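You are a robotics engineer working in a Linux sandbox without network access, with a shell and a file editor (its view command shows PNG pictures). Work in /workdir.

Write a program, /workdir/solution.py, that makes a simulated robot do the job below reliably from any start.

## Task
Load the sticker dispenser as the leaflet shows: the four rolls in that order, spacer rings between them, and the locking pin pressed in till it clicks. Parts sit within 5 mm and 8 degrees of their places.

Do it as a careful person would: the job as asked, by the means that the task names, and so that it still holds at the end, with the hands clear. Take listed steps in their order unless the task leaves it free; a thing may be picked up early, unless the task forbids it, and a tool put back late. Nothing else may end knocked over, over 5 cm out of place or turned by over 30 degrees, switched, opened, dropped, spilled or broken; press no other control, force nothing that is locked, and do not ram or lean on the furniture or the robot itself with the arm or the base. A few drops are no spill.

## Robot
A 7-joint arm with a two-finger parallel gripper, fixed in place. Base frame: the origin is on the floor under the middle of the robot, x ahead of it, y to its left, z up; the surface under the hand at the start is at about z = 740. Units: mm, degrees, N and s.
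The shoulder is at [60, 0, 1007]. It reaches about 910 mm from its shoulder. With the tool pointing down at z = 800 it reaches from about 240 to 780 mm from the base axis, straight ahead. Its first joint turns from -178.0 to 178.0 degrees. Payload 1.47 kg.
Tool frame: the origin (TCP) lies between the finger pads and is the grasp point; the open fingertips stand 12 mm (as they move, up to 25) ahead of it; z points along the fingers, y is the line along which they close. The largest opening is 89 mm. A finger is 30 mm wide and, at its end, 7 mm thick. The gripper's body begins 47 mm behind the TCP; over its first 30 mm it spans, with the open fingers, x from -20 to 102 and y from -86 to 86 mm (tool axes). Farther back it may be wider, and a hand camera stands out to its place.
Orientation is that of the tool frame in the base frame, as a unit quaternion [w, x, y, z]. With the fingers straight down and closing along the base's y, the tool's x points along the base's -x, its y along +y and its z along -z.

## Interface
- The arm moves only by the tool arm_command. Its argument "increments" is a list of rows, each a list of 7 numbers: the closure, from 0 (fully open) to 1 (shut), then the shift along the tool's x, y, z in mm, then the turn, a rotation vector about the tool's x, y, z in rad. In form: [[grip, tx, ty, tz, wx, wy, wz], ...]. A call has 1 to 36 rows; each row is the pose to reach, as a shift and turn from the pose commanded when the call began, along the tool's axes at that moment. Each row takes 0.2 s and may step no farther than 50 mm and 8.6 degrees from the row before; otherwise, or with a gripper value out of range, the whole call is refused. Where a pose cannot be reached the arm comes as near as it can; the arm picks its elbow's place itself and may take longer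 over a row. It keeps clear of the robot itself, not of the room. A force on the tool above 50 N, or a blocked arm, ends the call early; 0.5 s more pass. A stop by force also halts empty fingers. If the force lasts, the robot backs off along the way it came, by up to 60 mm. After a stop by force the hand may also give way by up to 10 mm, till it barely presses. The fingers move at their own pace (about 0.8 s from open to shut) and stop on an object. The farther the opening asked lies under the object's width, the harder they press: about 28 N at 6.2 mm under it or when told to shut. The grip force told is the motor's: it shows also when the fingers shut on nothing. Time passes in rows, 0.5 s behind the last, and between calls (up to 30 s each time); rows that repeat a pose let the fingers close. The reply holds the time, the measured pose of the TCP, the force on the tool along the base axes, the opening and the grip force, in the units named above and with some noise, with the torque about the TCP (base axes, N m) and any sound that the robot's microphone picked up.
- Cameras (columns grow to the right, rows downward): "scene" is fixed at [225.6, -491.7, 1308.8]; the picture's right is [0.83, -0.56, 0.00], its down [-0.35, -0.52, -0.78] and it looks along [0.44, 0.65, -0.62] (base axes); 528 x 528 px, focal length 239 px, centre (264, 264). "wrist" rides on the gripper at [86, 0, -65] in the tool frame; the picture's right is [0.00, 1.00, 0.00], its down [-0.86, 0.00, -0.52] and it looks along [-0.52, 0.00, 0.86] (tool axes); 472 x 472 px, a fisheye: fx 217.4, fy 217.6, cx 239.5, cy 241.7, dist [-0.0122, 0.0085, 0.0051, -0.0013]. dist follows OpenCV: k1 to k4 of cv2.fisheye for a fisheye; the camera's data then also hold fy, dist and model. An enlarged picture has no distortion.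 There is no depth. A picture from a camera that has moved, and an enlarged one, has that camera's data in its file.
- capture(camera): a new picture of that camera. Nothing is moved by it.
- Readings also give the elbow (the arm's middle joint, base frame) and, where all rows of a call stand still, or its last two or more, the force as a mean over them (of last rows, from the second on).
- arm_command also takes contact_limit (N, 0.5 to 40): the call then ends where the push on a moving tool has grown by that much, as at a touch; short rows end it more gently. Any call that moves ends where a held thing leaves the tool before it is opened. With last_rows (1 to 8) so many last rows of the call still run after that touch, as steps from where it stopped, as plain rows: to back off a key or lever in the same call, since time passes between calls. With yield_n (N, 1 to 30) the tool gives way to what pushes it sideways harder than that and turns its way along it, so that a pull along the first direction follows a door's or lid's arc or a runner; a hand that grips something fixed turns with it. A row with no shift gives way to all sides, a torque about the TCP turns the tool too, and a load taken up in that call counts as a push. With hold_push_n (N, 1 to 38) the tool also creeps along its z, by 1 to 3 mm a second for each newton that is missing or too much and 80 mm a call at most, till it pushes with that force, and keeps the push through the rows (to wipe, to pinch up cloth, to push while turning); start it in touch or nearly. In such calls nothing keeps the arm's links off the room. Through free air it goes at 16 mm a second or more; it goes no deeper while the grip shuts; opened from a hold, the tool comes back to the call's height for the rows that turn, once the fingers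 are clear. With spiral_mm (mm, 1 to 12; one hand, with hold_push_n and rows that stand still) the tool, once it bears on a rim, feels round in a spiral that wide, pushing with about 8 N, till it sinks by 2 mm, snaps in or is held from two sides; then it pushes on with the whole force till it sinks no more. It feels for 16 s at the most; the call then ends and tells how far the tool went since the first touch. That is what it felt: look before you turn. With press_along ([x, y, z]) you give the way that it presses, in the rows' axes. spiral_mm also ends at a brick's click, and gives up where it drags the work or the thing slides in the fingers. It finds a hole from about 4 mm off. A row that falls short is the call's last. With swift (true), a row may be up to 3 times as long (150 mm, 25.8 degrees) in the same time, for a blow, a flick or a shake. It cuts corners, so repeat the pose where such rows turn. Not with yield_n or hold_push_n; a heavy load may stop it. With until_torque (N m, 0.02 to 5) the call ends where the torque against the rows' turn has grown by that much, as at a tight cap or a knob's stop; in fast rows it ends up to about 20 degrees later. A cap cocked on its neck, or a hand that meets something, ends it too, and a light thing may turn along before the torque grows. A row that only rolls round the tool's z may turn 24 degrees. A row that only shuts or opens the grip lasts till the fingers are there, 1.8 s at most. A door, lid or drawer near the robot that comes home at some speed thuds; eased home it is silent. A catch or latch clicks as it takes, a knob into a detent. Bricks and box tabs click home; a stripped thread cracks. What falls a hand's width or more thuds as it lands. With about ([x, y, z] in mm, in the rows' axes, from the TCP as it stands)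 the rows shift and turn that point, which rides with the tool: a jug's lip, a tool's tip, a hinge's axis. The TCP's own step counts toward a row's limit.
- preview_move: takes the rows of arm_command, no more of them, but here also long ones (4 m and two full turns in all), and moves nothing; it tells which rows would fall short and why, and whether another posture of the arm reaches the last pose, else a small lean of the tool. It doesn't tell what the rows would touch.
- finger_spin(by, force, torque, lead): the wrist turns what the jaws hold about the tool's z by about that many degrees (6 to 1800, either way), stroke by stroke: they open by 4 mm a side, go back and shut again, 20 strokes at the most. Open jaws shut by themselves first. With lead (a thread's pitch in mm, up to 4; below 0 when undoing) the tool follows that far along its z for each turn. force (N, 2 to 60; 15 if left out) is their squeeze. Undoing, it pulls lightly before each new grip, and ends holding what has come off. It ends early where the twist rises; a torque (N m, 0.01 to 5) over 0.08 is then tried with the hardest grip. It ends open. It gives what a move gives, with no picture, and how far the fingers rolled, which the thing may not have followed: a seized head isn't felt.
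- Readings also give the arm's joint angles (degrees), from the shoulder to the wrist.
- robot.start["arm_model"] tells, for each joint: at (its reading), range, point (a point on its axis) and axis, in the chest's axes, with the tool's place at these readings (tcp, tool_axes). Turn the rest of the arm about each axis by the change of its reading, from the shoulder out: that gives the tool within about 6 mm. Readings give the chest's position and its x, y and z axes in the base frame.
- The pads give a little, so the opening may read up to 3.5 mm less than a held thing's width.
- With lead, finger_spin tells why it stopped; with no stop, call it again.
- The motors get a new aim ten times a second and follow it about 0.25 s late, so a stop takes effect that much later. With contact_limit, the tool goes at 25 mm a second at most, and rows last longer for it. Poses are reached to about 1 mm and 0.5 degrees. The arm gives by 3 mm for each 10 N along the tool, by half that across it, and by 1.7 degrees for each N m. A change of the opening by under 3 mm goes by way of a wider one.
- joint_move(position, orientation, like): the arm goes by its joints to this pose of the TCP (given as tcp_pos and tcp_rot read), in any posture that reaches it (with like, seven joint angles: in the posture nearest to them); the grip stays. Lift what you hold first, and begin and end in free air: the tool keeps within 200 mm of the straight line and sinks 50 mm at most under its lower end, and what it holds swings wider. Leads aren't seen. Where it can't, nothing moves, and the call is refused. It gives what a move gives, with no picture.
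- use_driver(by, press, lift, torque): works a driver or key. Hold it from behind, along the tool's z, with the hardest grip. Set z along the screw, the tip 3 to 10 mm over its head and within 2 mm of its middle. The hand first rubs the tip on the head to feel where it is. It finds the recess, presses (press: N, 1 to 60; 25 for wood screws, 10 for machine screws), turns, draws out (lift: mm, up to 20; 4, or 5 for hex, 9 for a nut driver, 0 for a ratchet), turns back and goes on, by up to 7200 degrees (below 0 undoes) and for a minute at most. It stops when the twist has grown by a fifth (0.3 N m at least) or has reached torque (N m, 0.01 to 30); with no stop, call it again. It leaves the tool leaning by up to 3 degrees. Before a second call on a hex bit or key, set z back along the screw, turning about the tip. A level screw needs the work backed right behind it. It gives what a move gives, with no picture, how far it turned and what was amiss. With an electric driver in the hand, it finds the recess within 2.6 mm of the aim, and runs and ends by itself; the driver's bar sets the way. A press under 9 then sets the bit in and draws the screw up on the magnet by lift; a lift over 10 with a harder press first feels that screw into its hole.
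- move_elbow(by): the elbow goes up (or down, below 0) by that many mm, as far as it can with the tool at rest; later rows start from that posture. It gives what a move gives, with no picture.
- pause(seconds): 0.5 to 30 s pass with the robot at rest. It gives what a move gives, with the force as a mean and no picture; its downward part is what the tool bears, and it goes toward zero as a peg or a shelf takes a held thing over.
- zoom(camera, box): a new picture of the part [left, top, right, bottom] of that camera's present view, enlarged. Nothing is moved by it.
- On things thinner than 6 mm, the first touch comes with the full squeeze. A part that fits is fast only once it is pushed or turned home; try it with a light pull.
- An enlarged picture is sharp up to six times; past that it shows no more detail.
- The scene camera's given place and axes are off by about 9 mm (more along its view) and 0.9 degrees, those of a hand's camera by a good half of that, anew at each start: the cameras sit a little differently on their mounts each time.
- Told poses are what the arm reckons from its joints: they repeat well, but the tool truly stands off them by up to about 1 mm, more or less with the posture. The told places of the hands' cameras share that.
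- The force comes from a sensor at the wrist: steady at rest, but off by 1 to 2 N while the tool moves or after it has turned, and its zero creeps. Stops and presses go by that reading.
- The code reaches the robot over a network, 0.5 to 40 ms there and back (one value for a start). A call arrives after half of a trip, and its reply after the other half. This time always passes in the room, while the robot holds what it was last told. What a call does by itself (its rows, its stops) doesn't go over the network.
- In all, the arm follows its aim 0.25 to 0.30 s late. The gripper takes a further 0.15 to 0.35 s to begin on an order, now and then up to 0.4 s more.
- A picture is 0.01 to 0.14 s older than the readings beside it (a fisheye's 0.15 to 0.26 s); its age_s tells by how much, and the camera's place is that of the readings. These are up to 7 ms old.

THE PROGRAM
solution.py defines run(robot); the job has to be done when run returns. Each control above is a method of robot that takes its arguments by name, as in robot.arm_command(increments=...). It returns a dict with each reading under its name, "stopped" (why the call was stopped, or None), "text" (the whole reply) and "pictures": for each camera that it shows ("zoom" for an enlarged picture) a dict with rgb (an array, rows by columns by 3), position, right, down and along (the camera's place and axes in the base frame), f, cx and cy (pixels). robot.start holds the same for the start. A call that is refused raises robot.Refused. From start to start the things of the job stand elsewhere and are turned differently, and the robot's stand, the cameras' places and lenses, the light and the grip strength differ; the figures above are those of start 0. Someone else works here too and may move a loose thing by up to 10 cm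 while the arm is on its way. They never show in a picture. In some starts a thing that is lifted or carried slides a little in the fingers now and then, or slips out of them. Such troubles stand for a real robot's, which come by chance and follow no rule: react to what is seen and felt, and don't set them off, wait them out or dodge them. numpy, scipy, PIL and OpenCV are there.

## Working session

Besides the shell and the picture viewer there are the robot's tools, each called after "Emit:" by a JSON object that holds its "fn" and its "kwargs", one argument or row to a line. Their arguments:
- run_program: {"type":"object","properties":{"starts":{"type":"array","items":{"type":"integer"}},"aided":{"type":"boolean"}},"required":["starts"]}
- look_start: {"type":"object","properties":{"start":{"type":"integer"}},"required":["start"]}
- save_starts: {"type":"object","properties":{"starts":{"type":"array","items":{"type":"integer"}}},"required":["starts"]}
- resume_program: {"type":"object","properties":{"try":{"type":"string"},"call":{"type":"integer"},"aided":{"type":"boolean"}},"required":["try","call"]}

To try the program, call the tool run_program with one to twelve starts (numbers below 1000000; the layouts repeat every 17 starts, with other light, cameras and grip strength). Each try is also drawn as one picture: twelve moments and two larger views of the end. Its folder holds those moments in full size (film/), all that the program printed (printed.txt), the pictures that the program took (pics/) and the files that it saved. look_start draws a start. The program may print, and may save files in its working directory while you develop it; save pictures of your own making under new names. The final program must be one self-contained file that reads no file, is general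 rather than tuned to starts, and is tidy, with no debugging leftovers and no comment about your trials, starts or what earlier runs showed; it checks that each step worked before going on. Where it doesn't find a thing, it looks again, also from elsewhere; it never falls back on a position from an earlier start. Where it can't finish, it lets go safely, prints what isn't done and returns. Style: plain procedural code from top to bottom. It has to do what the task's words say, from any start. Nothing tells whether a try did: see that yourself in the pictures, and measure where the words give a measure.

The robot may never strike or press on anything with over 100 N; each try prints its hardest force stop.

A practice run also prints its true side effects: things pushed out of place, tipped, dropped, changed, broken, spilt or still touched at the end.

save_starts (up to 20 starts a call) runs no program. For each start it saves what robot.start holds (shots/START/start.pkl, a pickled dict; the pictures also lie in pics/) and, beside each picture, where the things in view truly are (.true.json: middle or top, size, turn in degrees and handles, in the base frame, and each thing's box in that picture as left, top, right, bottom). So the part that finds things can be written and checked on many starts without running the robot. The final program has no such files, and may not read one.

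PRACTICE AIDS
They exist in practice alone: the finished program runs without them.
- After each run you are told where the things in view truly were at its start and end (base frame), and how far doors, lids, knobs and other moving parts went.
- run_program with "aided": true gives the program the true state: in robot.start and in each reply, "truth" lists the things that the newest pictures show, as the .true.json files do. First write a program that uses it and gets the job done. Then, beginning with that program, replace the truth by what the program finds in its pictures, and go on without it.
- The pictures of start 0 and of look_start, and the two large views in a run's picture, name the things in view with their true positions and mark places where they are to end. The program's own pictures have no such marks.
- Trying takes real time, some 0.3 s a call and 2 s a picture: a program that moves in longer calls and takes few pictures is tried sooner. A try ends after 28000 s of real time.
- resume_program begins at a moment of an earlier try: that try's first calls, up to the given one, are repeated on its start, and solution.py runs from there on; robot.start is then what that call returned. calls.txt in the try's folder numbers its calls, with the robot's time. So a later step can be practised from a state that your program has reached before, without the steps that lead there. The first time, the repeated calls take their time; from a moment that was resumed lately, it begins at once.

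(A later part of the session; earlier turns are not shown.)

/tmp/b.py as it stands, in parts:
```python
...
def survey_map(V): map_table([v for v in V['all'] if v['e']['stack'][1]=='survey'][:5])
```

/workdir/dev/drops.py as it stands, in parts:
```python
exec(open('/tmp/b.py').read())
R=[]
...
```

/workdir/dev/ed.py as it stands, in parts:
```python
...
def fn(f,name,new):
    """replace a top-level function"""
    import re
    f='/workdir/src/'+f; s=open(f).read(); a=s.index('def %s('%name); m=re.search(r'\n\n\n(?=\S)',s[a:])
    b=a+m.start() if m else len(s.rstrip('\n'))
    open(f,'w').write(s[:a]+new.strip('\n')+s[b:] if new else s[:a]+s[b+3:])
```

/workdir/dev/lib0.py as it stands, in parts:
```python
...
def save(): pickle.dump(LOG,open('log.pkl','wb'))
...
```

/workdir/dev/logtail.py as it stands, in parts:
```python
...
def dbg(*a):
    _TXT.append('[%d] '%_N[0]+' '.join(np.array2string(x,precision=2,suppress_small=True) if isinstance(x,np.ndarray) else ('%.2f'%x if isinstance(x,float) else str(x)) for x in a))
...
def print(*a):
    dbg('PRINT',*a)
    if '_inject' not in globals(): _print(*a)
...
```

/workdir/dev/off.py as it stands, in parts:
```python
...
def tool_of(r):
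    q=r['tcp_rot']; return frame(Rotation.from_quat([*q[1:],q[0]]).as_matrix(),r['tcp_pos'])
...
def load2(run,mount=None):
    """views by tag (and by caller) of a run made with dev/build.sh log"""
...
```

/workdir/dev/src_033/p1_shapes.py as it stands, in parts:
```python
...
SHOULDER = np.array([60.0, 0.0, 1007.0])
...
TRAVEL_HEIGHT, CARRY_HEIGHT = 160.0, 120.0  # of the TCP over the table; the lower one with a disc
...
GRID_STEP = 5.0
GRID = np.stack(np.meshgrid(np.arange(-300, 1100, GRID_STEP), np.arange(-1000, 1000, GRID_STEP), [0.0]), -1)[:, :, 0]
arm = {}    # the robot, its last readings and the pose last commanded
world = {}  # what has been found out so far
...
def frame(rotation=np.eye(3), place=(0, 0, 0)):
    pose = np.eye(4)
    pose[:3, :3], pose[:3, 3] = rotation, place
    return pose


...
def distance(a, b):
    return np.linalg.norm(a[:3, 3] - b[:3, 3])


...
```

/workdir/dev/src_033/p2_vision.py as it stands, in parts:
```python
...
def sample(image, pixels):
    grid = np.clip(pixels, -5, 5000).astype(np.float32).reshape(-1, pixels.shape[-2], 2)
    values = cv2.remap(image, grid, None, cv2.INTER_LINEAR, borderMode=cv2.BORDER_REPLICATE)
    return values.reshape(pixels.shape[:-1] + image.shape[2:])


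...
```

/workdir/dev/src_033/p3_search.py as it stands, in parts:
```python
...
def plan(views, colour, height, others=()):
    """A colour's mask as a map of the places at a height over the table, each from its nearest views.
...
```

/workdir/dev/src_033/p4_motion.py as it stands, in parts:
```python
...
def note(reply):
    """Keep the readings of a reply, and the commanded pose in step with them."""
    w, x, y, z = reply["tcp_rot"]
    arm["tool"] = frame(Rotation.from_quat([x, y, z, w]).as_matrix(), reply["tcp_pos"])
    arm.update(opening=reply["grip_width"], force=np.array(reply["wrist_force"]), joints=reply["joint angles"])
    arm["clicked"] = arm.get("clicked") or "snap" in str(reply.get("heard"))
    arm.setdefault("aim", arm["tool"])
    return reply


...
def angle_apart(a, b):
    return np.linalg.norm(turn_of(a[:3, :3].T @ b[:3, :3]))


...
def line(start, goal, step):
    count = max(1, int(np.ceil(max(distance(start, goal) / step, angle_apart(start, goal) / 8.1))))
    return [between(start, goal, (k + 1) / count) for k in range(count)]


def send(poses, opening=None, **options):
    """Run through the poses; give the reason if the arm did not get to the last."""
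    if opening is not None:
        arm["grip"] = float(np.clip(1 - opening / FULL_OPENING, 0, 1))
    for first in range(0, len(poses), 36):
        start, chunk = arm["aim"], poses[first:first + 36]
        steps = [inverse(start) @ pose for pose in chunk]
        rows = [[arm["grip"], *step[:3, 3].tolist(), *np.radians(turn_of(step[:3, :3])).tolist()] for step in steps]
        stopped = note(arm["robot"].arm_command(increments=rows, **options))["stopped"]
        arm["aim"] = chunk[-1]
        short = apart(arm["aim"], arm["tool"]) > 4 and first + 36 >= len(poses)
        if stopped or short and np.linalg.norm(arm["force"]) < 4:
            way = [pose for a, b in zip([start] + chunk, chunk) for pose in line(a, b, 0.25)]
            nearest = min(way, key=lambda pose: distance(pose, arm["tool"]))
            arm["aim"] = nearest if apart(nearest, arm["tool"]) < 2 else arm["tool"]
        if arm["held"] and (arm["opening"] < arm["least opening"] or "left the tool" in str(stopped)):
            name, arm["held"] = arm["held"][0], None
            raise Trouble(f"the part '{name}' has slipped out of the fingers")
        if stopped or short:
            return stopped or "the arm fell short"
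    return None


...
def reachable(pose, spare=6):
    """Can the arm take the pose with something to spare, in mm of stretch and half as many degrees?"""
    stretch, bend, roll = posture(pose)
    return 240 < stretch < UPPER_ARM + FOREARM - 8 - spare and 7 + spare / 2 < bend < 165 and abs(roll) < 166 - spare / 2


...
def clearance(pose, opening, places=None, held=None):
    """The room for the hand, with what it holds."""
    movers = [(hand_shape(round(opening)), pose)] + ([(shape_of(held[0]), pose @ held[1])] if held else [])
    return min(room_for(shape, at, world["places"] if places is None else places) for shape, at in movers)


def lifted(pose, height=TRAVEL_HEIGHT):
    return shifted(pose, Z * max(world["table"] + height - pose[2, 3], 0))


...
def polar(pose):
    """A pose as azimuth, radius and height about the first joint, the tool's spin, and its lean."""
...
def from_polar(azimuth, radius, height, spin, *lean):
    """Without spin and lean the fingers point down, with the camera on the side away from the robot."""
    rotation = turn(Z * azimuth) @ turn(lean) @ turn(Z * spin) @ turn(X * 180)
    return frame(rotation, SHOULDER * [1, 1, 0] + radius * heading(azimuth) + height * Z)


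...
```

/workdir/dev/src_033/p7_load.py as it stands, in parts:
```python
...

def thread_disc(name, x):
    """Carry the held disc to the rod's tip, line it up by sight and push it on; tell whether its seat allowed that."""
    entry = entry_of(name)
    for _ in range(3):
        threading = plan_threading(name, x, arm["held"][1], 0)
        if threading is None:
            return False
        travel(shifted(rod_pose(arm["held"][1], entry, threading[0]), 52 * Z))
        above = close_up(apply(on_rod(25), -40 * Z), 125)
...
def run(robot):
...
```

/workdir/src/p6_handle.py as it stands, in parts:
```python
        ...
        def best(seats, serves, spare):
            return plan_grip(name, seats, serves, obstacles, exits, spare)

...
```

View /tmp/m.png

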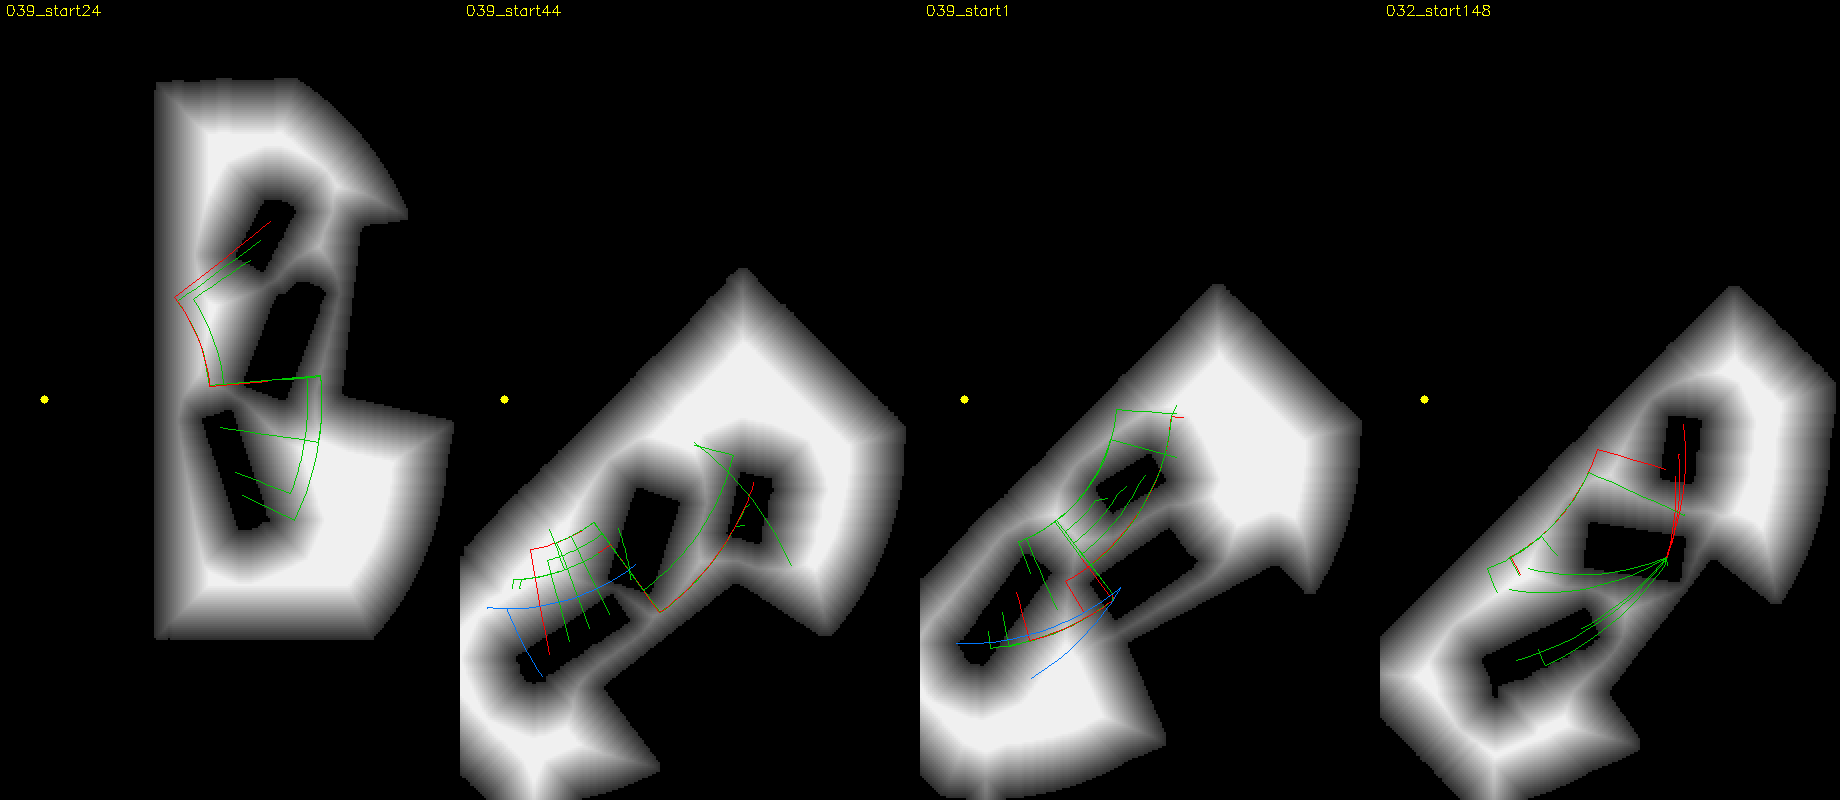

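```bash
cd /workdir; python3 - <<'E'
import sys; sys.path.insert(0,'dev')
from ed import *
fn('p3_search.py','map_table','''
def map_table(views):
    """Mark on the map the table top, fading toward its rim, and how much bare table lies round each place.

    Also mark the risk if a disc falls there: it may bounce far off an edge, or roll over the rim.
    """
    patch = cv2.morphologyEx((plan(views, "table", 0) > 0.5).astype(np.uint8), cv2.MORPH_OPEN, np.ones((5, 5)))
    border = max(cv2.findContours(patch, cv2.RETR_EXTERNAL, cv2.CHAIN_APPROX_SIMPLE)[0], key=cv2.contourArea)
    top = cv2.fillConvexPoly(np.zeros_like(patch), cv2.convexHull(border), 1)
    to_rim, world["room"] = (cv2.distanceTransform(mask, cv2.DIST_L2, 3) * GRID_STEP for mask in (top, patch & top))
    world["table top"] = (to_rim / 40 - 0.75).clip(0, 1)
    world["risk"] = 0.2 + (1.5 - world["room"] / 30).clip(0, 1) + 5 * np.exp(-to_rim / 55)
''')
fn('p4_motion.py','swing','''
def swing(goal, radii, height):
    """Poses that lead up to a height, in or out to the first radius, round to the second, and on to the goal."""
    up, over = lifted(arm["aim"], height), lifted(goal, height)
    first, last = polar(up), polar(over)
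    first[1], last[1] = radii
    dense = [from_polar(*(first + (last - first) * s)) for s in np.linspace(0, 1, 120)]
    way = line(arm["aim"], up, 30)
    for pose, following in zip(dense, dense[1:] + [over]):
        if distance(way[-1], following) > 30 or angle_apart(way[-1], following) > 8:
            way += line(way[-1], pose, 30)
    return way + line(way[-1], over, 30) + (line(over, goal, 30) if distance(over, goal) > 0 else [])
''')
fn('p4_motion.py','risk_of','''
def risk_of(first, last, radii):
    """The risk to a disc along a swing between two polar poses; turning the hand takes its time too."""
    corners = np.array([first[:2], (first[0], radii[0]), (last[0], radii[1]), last[:2]])
    azimuth, radius = np.linspace(corners[:-1], corners[1:], 25).T
    places = SHOULDER[:2] + radius[..., None] * np.stack([np.cos(np.radians(azimuth)), np.sin(np.radians(azimuth))], -1)
    lengths = np.linalg.norm(np.diff(places, axis=1), axis=-1).sum(1)
    lengths[1] = max(lengths[1], 3.75 * abs(last[0] + last[3] - first[0] - first[3]))
    return lengths @ sample(world["risk"], (places - GRID[0, 0, :2]) / GRID_STEP).mean(1)
''')
fn('p4_motion.py','plan_travel','''
def plan_travel(goal):
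    """The plainest swing to the goal that is in reach and keeps clear of things, or failing that the best.

    A disc is carried low, over bare table and away from its rim, as far as that can be done.
    """
    first, last, rated = polar(arm["aim"]), polar(goal), []
    arcs = sorted(range(380, 740, 35), key=lambda radius: abs(2 * radius - first[1] - last[1]))
    heights = [TRAVEL_HEIGHT, TRAVEL_HEIGHT + 35]
    choices = list(product(heights, [(first[1], last[1]), *zip(arcs, arcs)]))
    if arm["held"] and arm["held"][0] != "pin":
        detours = product([CARRY_HEIGHT] + heights, product([first[1], *arcs], [last[1], *arcs]))
        choices = sorted(detours, key=lambda choice: (choice[0] - 40) * risk_of(first, last, choice[1]))[:60] + choices
    for height, radii in choices:
        way = swing(goal, radii, height)
        gaps = [clearance(pose, arm["opening"], held=arm["held"]) for pose in [arm["aim"]] + way]
        beyond = sum(not reachable(pose, 0) for pose in way[:-1])
        rated.append((min(gaps) - min(20, gaps[0], gaps[-1]) - 3 * beyond, way))
        if rated[-1][0] > -1:
            break
    #D if arm["held"] or len(rated) > 1: dbg('carry' if rated[-1][0] > -1 else 'NO GOOD WAY', len(rated), len(way), int(max(p[2, 3] for p in way) - 740), float(max(e[0] for e in rated)))
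    return max(rated, key=lambda entry: entry[0])[1]
''')
E
cat > /tmp/paths2.py <<'E'
exec(open('/tmp/b.py').read())
from multiprocessing import Pool
def one(run):
    global dbg
    V=load2(run); L=[e for e in world['log'] if 'tcp_pos' in e]; world['mount']=L[-1]['mount']; world['table']=L[-1].get('table') or 740.
    survey_map(V); room=world['room']; N=[]; dbg=lambda *a:N.append(a[1])
    im=np.dstack([np.clip(room*1.5,0,200)+40*(room>0)]*3).astype(np.uint8); im=cv2.resize(im,None,fx=2,fy=2,interpolation=cv2.INTER_NEAREST)
    px=lambda p:tuple(int(v) for v in (p[:2]-GRID[0,0,:2])/GRID_STEP*2); R=[]
    def rk(P): P=np.array(P); return float(sample(world['risk'],(P[:,:2]-GRID[0,0,:2])/GRID_STEP)@((P[:,2]-780)/80))
    for i,e in enumerate(L):
        if e.get('held') and e['held'][0]!='pin' and e['stack'][2:4]==['travel','thread_disc'] and 'increments' in e['kw'] and 'pick_up' in L[i-1]['stack'] and len(e['kw']['increments'])<36:
            s=tool_of(L[i-1]); P=[s@frame(Rotation.from_rotvec(r[4:]).as_matrix(),r[1:4]) for r in e['kw']['increments']][:-2]
            arm.update(aim=s,held=e['held'],opening=L[i-1]['grip_width']); world['places']=dict(e['places'])
            t=time.process_time(); Q=plan_travel(P[-1]); t=time.process_time()-t
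            for W,c in (P,(255,0,0)),(Q,(0,220,0)):
                for a,b in zip([s]+W,W): cv2.line(im,px(a[:3,3]),px(b[:3,3]),c,1)
            R.append((rk([p[:3,3] for p in P]),rk([p[:3,3] for p in Q]),len(P),len(Q),t,N[-1]))
    R=np.array(R); im=np.ascontiguousarray(im[::-1,130:][130:750,:400]); cv2.putText(im,run,(5,15),0,.5,(255,255,0))
    return im,'%s L%d n=%d risk %.1f -> %.1f rows %.0f -> %.0f cpu max %.1f tries max %d'%(run,int(run.split('start')[1])%17,len(R),*R[:,:4].mean(0),*R[:,4:].max(0))
runs={}
for f in sorted(glob.glob('/workdir/runs/02[349]*/log2.pkl')+glob.glob('/workdir/runs/03[249]*/log2.pkl')): r=f.split('/')[-2]; runs[int(r.split('start')[1])%17]=r
with Pool(4) as p: out=p.map(one,[runs[k] for k in sorted(runs)])
for _,t in out: print(t)
ims=[o[0] for o in out]; ims+=[ims[0]*0]*(-len(ims)%6)
Image.fromarray(np.vstack([np.hstack(ims[k:k+6]) for k in range(0,len(ims),6)])).resize((1800,1395*len(ims)//18),Image.LANCZOS).save('/tmp/m.png')
E
timeout 570 python3 /tmp/paths2.py
```

```text
023_start68 L0 n=8 risk 14.8 -> 14.6 rows 26 -> 25 cpu max 0.2 tries max 5
039_start18 L1 n=6 risk 15.4 -> 14.5 rows 21 -> 24 cpu max 0.1 tries max 1
023_start70 L2 n=7 risk 18.3 -> 14.8 rows 15 -> 18 cpu max 0.7 tries max 23
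023_start71 L3 n=3 risk 12.6 -> 12.7 rows 16 -> 17 cpu max 0.0 tries max 1
023_start72 L4 n=7 risk 17.3 -> 15.2 rows 23 -> 19 cpu max 0.1 tries max 5
024_start90 L5 n=6 risk 15.3 -> 12.3 rows 20 -> 17 cpu max 0.1 tries max 2
023_start74 L6 n=7 risk 20.4 -> 15.2 rows 28 -> 25 cpu max 0.2 tries max 6
039_start7 L7 n=5 risk 18.8 -> 15.8 rows 26 -> 24 cpu max 0.1 tries max 1
024_start93 L8 n=7 risk 12.2 -> 11.5 rows 11 -> 13 cpu max 0.1 tries max 3
024_start94 L9 n=5 risk 12.6 -> 11.8 rows 13 -> 15 cpu max 0.1 tries max 3
039_start44 L10 n=5 risk 21.3 -> 14.2 rows 28 -> 31 cpu max 0.1 tries max 1
039_start28 L11 n=6 risk 13.0 -> 12.4 rows 16 -> 16 cpu max 0.1 tries max 3
032_start148 L12 n=9 risk 16.1 -> 15.8 rows 14 -> 14 cpu max 0.8 tries max 32
032_start149 L13 n=7 risk 17.8 -> 14.8 rows 22 -> 19 cpu max 0.1 tries max 3
024_start99 L14 n=7 risk 21.9 -> 19.5 rows 21 -> 21 cpu max 1.1 tries max 44
039_start32 L15 n=7 risk 17.8 -> 17.2 rows 22 -> 23 cpu max 0.2 tries max 6
023_start84 L16 n=7 risk 27.2 -> 15.0 rows 26 -> 21 cpu max 0.4 tries max 12
```

View /tmp/m.png

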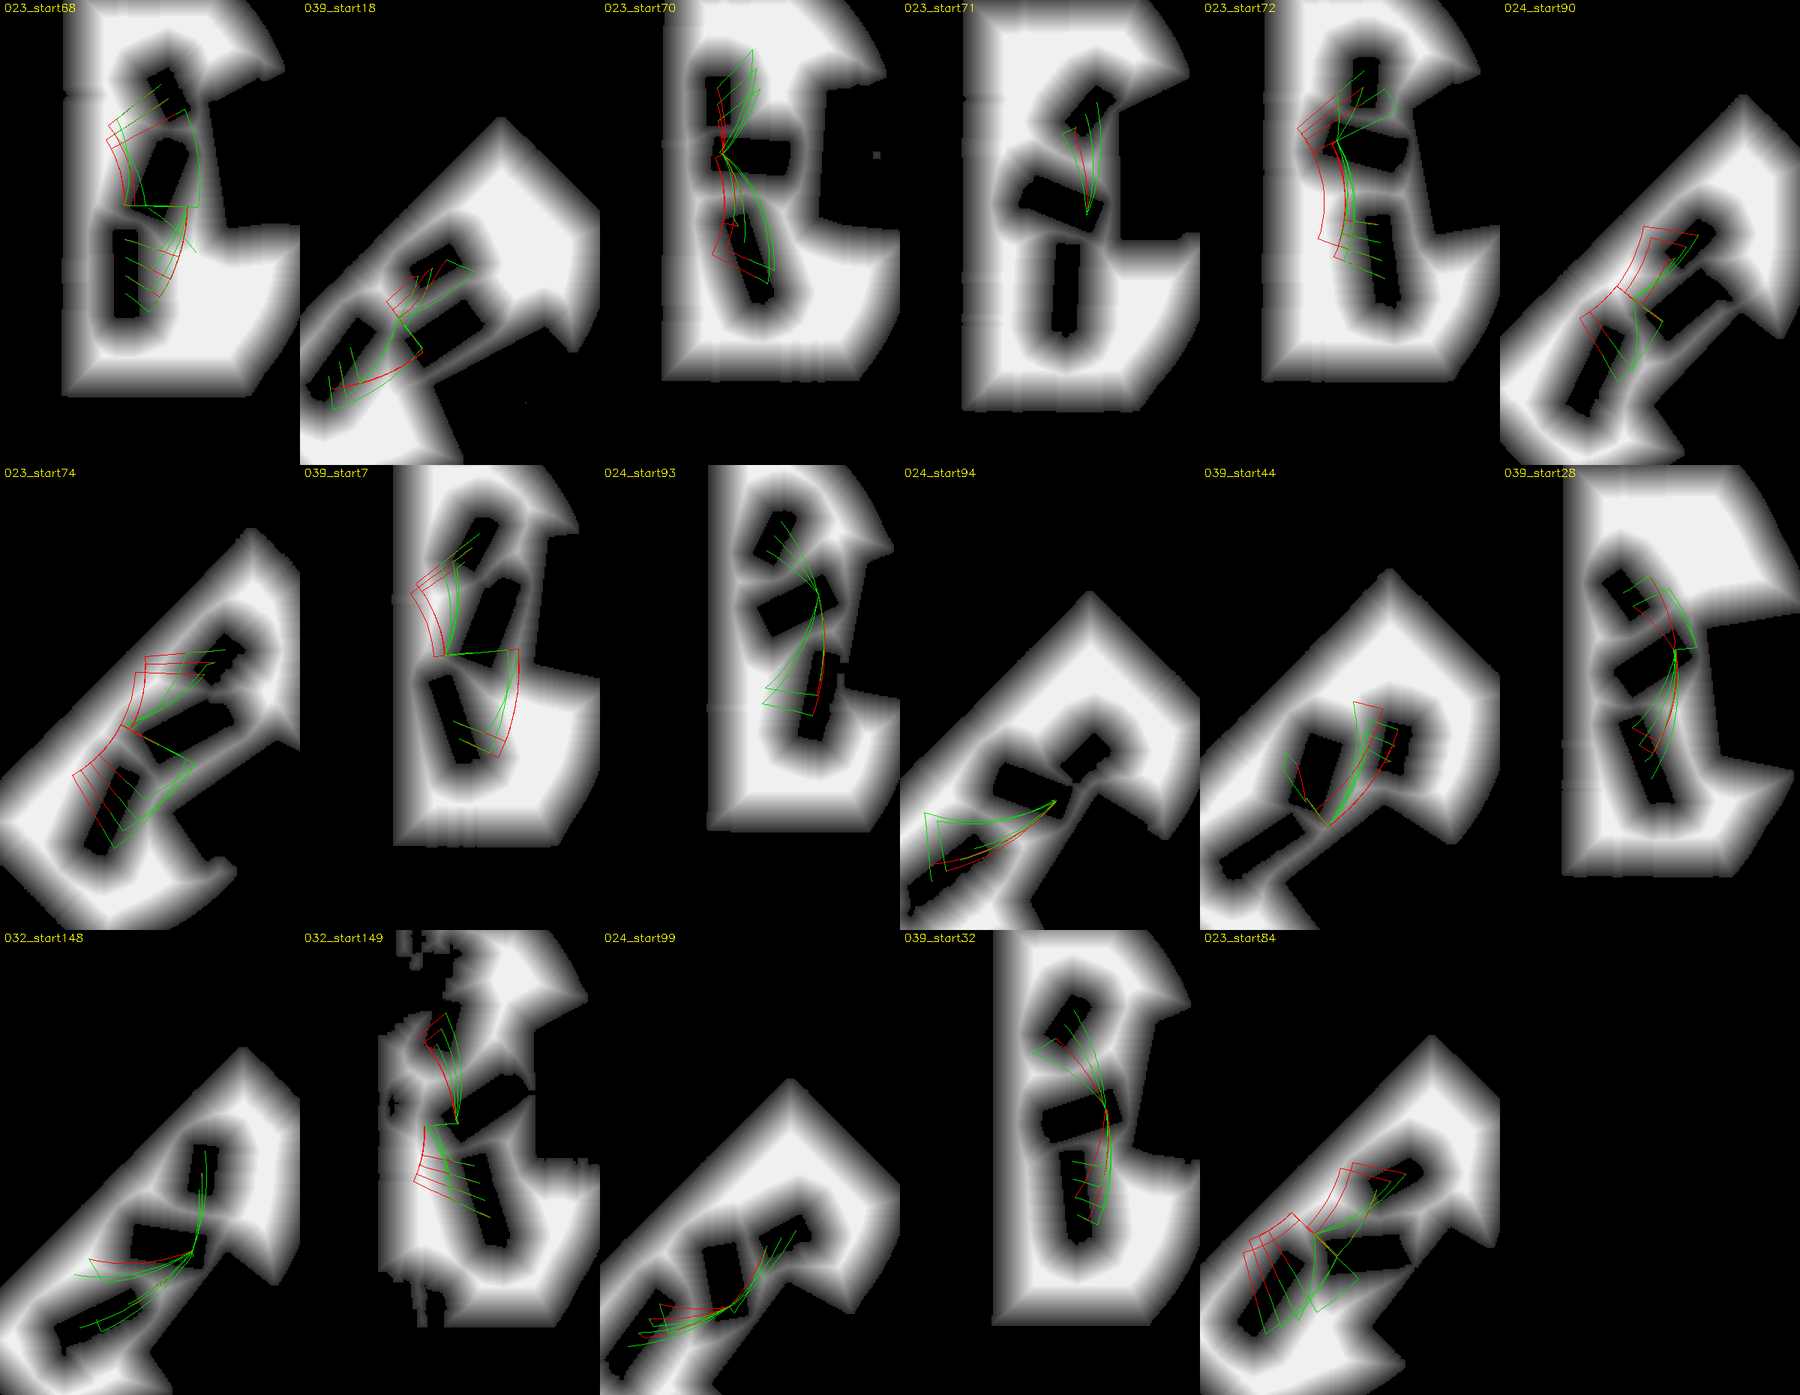

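```bash
cd /workdir; sed -n 1,29p src/p3_search.py; python3 - <<'E'
import sys; sys.path.insert(0,'dev')
from ed import *
fn('p3_search.py','map_table','''
def map_table(views):
    """Mark on the map the table top, fading toward its rim, and how much bare table lies round each place.

    Also mark the risk if a disc falls there: it may bounce off an edge, most of all a rail, and roll away for good.
    """
    patch = cv2.morphologyEx((plan(views, "table", 0) > 0.5).astype(np.uint8), cv2.MORPH_OPEN, np.ones((5, 5)))
    border = max(cv2.findContours(patch, cv2.RETR_EXTERNAL, cv2.CHAIN_APPROX_SIMPLE)[0], key=cv2.contourArea)
    top = cv2.fillConvexPoly(np.zeros_like(patch), cv2.convexHull(border), 1)
    to_rim, world["room"] = (cv2.distanceTransform(mask, cv2.DIST_L2, 3) * GRID_STEP for mask in (top, patch & top))
    world["table top"] = (to_rim / 40 - 0.75).clip(0, 1)
    leeway = np.clip(870 - np.linalg.norm((GRID - SHOULDER)[..., :2], axis=-1), 0, to_rim)
    rails = cv2.GaussianBlur(cv2.dilate(plan(views, "wood", 8), np.ones((7, 7))), (0, 0), 2)
    world["risk"] = 0.2 + 0.6 * (1.5 - world["room"] / 30).clip(0, 1) + rails + 5 * np.exp(-leeway / 55)
''')
E
sed -i "s/^    im=np.dstack(\[np.clip(room\*1.5,0,200)+40\*(room>0)\]\*3)/    im=np.dstack([np.clip(255-110*world['risk'],0,255)]*3)/" /tmp/paths2.py; timeout 570 python3 /tmp/paths2.py
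```

```text
# ---------------------------------------------------------------- searching the table

def solids_of(*names):
    """The solids of those things whose places are known, as they stand in the room."""
    return [solid for name in names if name in world["places"]
            for solid in placed(shape_of(name)["faces"], world["places"][name])]


def others_than(*names):
    return {name: pose for name, pose in world["places"].items() if name not in names}


def plan(views, colour, height, others=()):
    """A colour's mask as a map of the places at a height over the table, each from its nearest views.

    What is seen against one of the other things, or is hidden by it, is left out.
    """
    points = GRID + Z * (world["table"] + height)
    total, weights = 0, 1e-6
    for view in views:
        pixels, eye = project(view, points), camera_of(view)[:3, 3]
        seen = in_picture(view, pixels) & (np.linalg.norm(points - eye, axis=-1) < 900)
        feet = eye + (points[seen] - eye) * (eye[2] - world["table"]) / (eye[2] - points[0, 0, 2])
        seen[seen] = ~hidden(feet, eye, view["hand"] + list(others), -4)
        weight = seen * (400 / np.linalg.norm(points - eye, axis=-1)) ** 8
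        total, weights = total + weight * sample(layer(view, colour), pixels), weights + weight
    return (total / weights).astype(np.float32)


023_start68 L0 n=8 risk 14.1 -> 13.9 rows 26 -> 24 cpu max 0.3 tries max 10
039_start18 L1 n=6 risk 15.7 -> 14.6 rows 21 -> 25 cpu max 0.1 tries max 2
023_start70 L2 n=7 risk 18.7 -> 14.3 rows 15 -> 18 cpu max 0.9 tries max 29
023_start71 L3 n=3 risk 13.3 -> 13.0 rows 16 -> 17 cpu max 0.1 tries max 1
023_start72 L4 n=7 risk 16.6 -> 14.3 rows 23 -> 18 cpu max 0.1 tries max 4
024_start90 L5 n=6 risk 15.2 -> 12.6 rows 20 -> 17 cpu max 0.1 tries max 2
023_start74 L6 n=7 risk 20.4 -> 16.1 rows 28 -> 23 cpu max 0.2 tries max 9
039_start7 L7 n=5 risk 20.7 -> 16.3 rows 26 -> 21 cpu max 0.3 tries max 9
024_start93 L8 n=7 risk 16.1 -> 13.9 rows 11 -> 13 cpu max 0.6 tries max 18
024_start94 L9 n=5 risk 14.7 -> 12.1 rows 13 -> 15 cpu max 0.4 tries max 10
039_start44 L10 n=5 risk 22.0 -> 14.4 rows 28 -> 32 cpu max 0.1 tries max 1
039_start28 L11 n=6 risk 12.7 -> 12.0 rows 16 -> 16 cpu max 0.1 tries max 2
032_start148 L12 n=9 risk 17.7 -> 18.1 rows 14 -> 15 cpu max 1.8 tries max 58
032_start149 L13 n=7 risk 19.3 -> 15.7 rows 22 -> 19 cpu max 0.1 tries max 3
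024_start99 L14 n=7 risk 25.0 -> 21.9 rows 21 -> 21 cpu max 1.9 tries max 61
039_start32 L15 n=7 risk 18.8 -> 17.9 rows 22 -> 23 cpu max 0.2 tries max 4
023_start84 L16 n=7 risk 27.1 -> 14.6 rows 26 -> 19 cpu max 0.3 tries max 10
```

View /tmp/m.png

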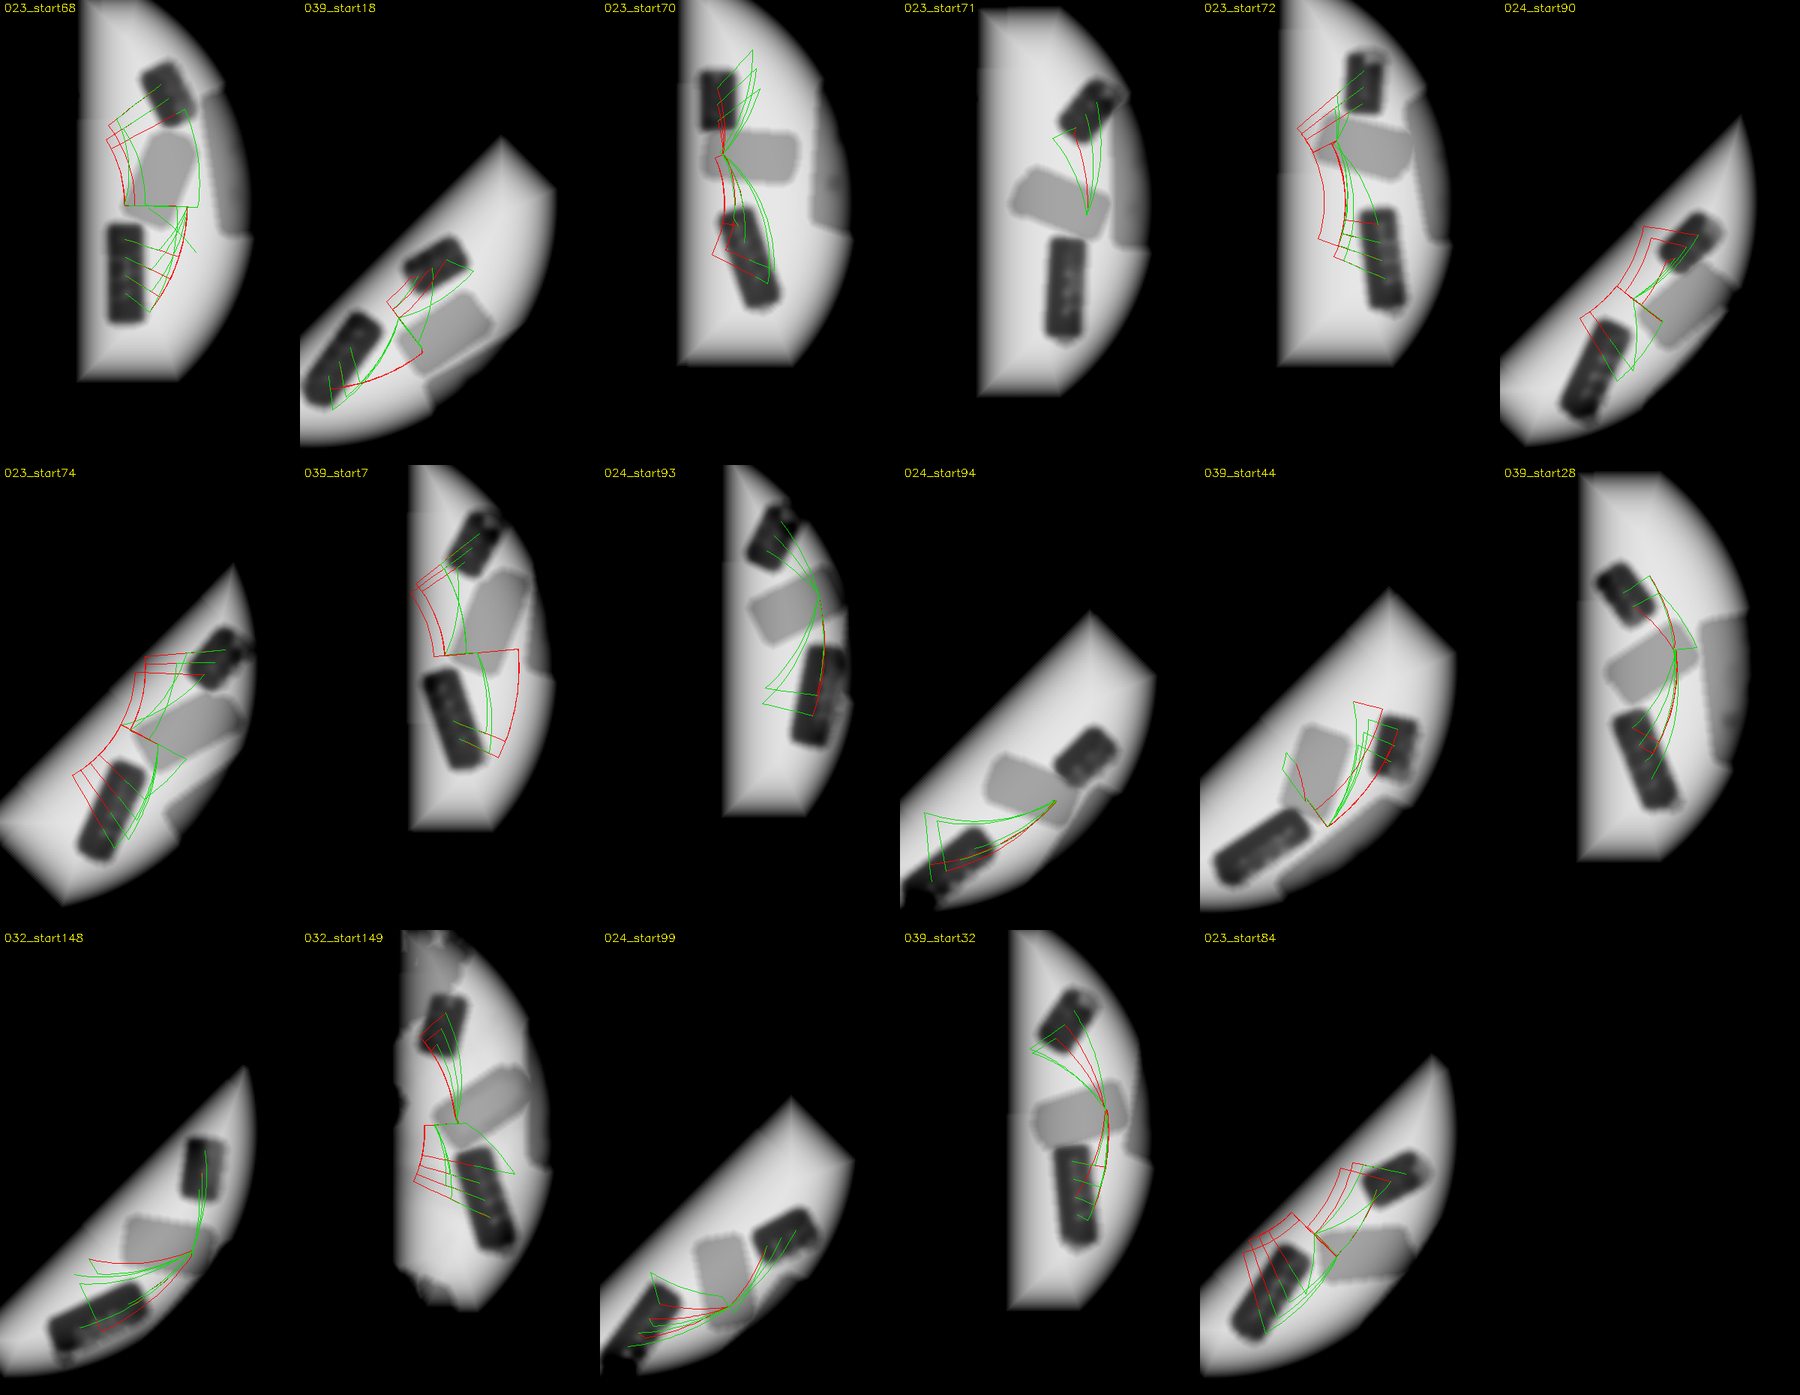

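```bash
cd /workdir && cat dev/build.sh && dev/build.sh && wc solution.py && grep -n -i -E "dbg|#D|trial|earlier run|start [0-9]|pickle|open\(" solution.py | head; python -m py_compile solution.py && echo ok; python -m pyflakes solution.py 2>&1 | head
```

```text
#!/bin/bash
# build.sh [log [extra.py]] : log keeps the '#D ' lines and appends the logger
cd /workdir
if [ "$1" = log ]; then (cat src/p*.py | sed -E 's/^(\s*)#D /\1/'; [ -n "$2" ] && cat $2; cat dev/logtail.py) > solution.py
else cat src/p*.py | grep -v '^\s*#D ' > solution.py; fi
python3 -c "import ast;ast.parse(open('solution.py').read())" && wc -l solution.py
1778 solution.py
 1778 11212 85285 solution.py
ok
python3.13: No module named pyflakes
```

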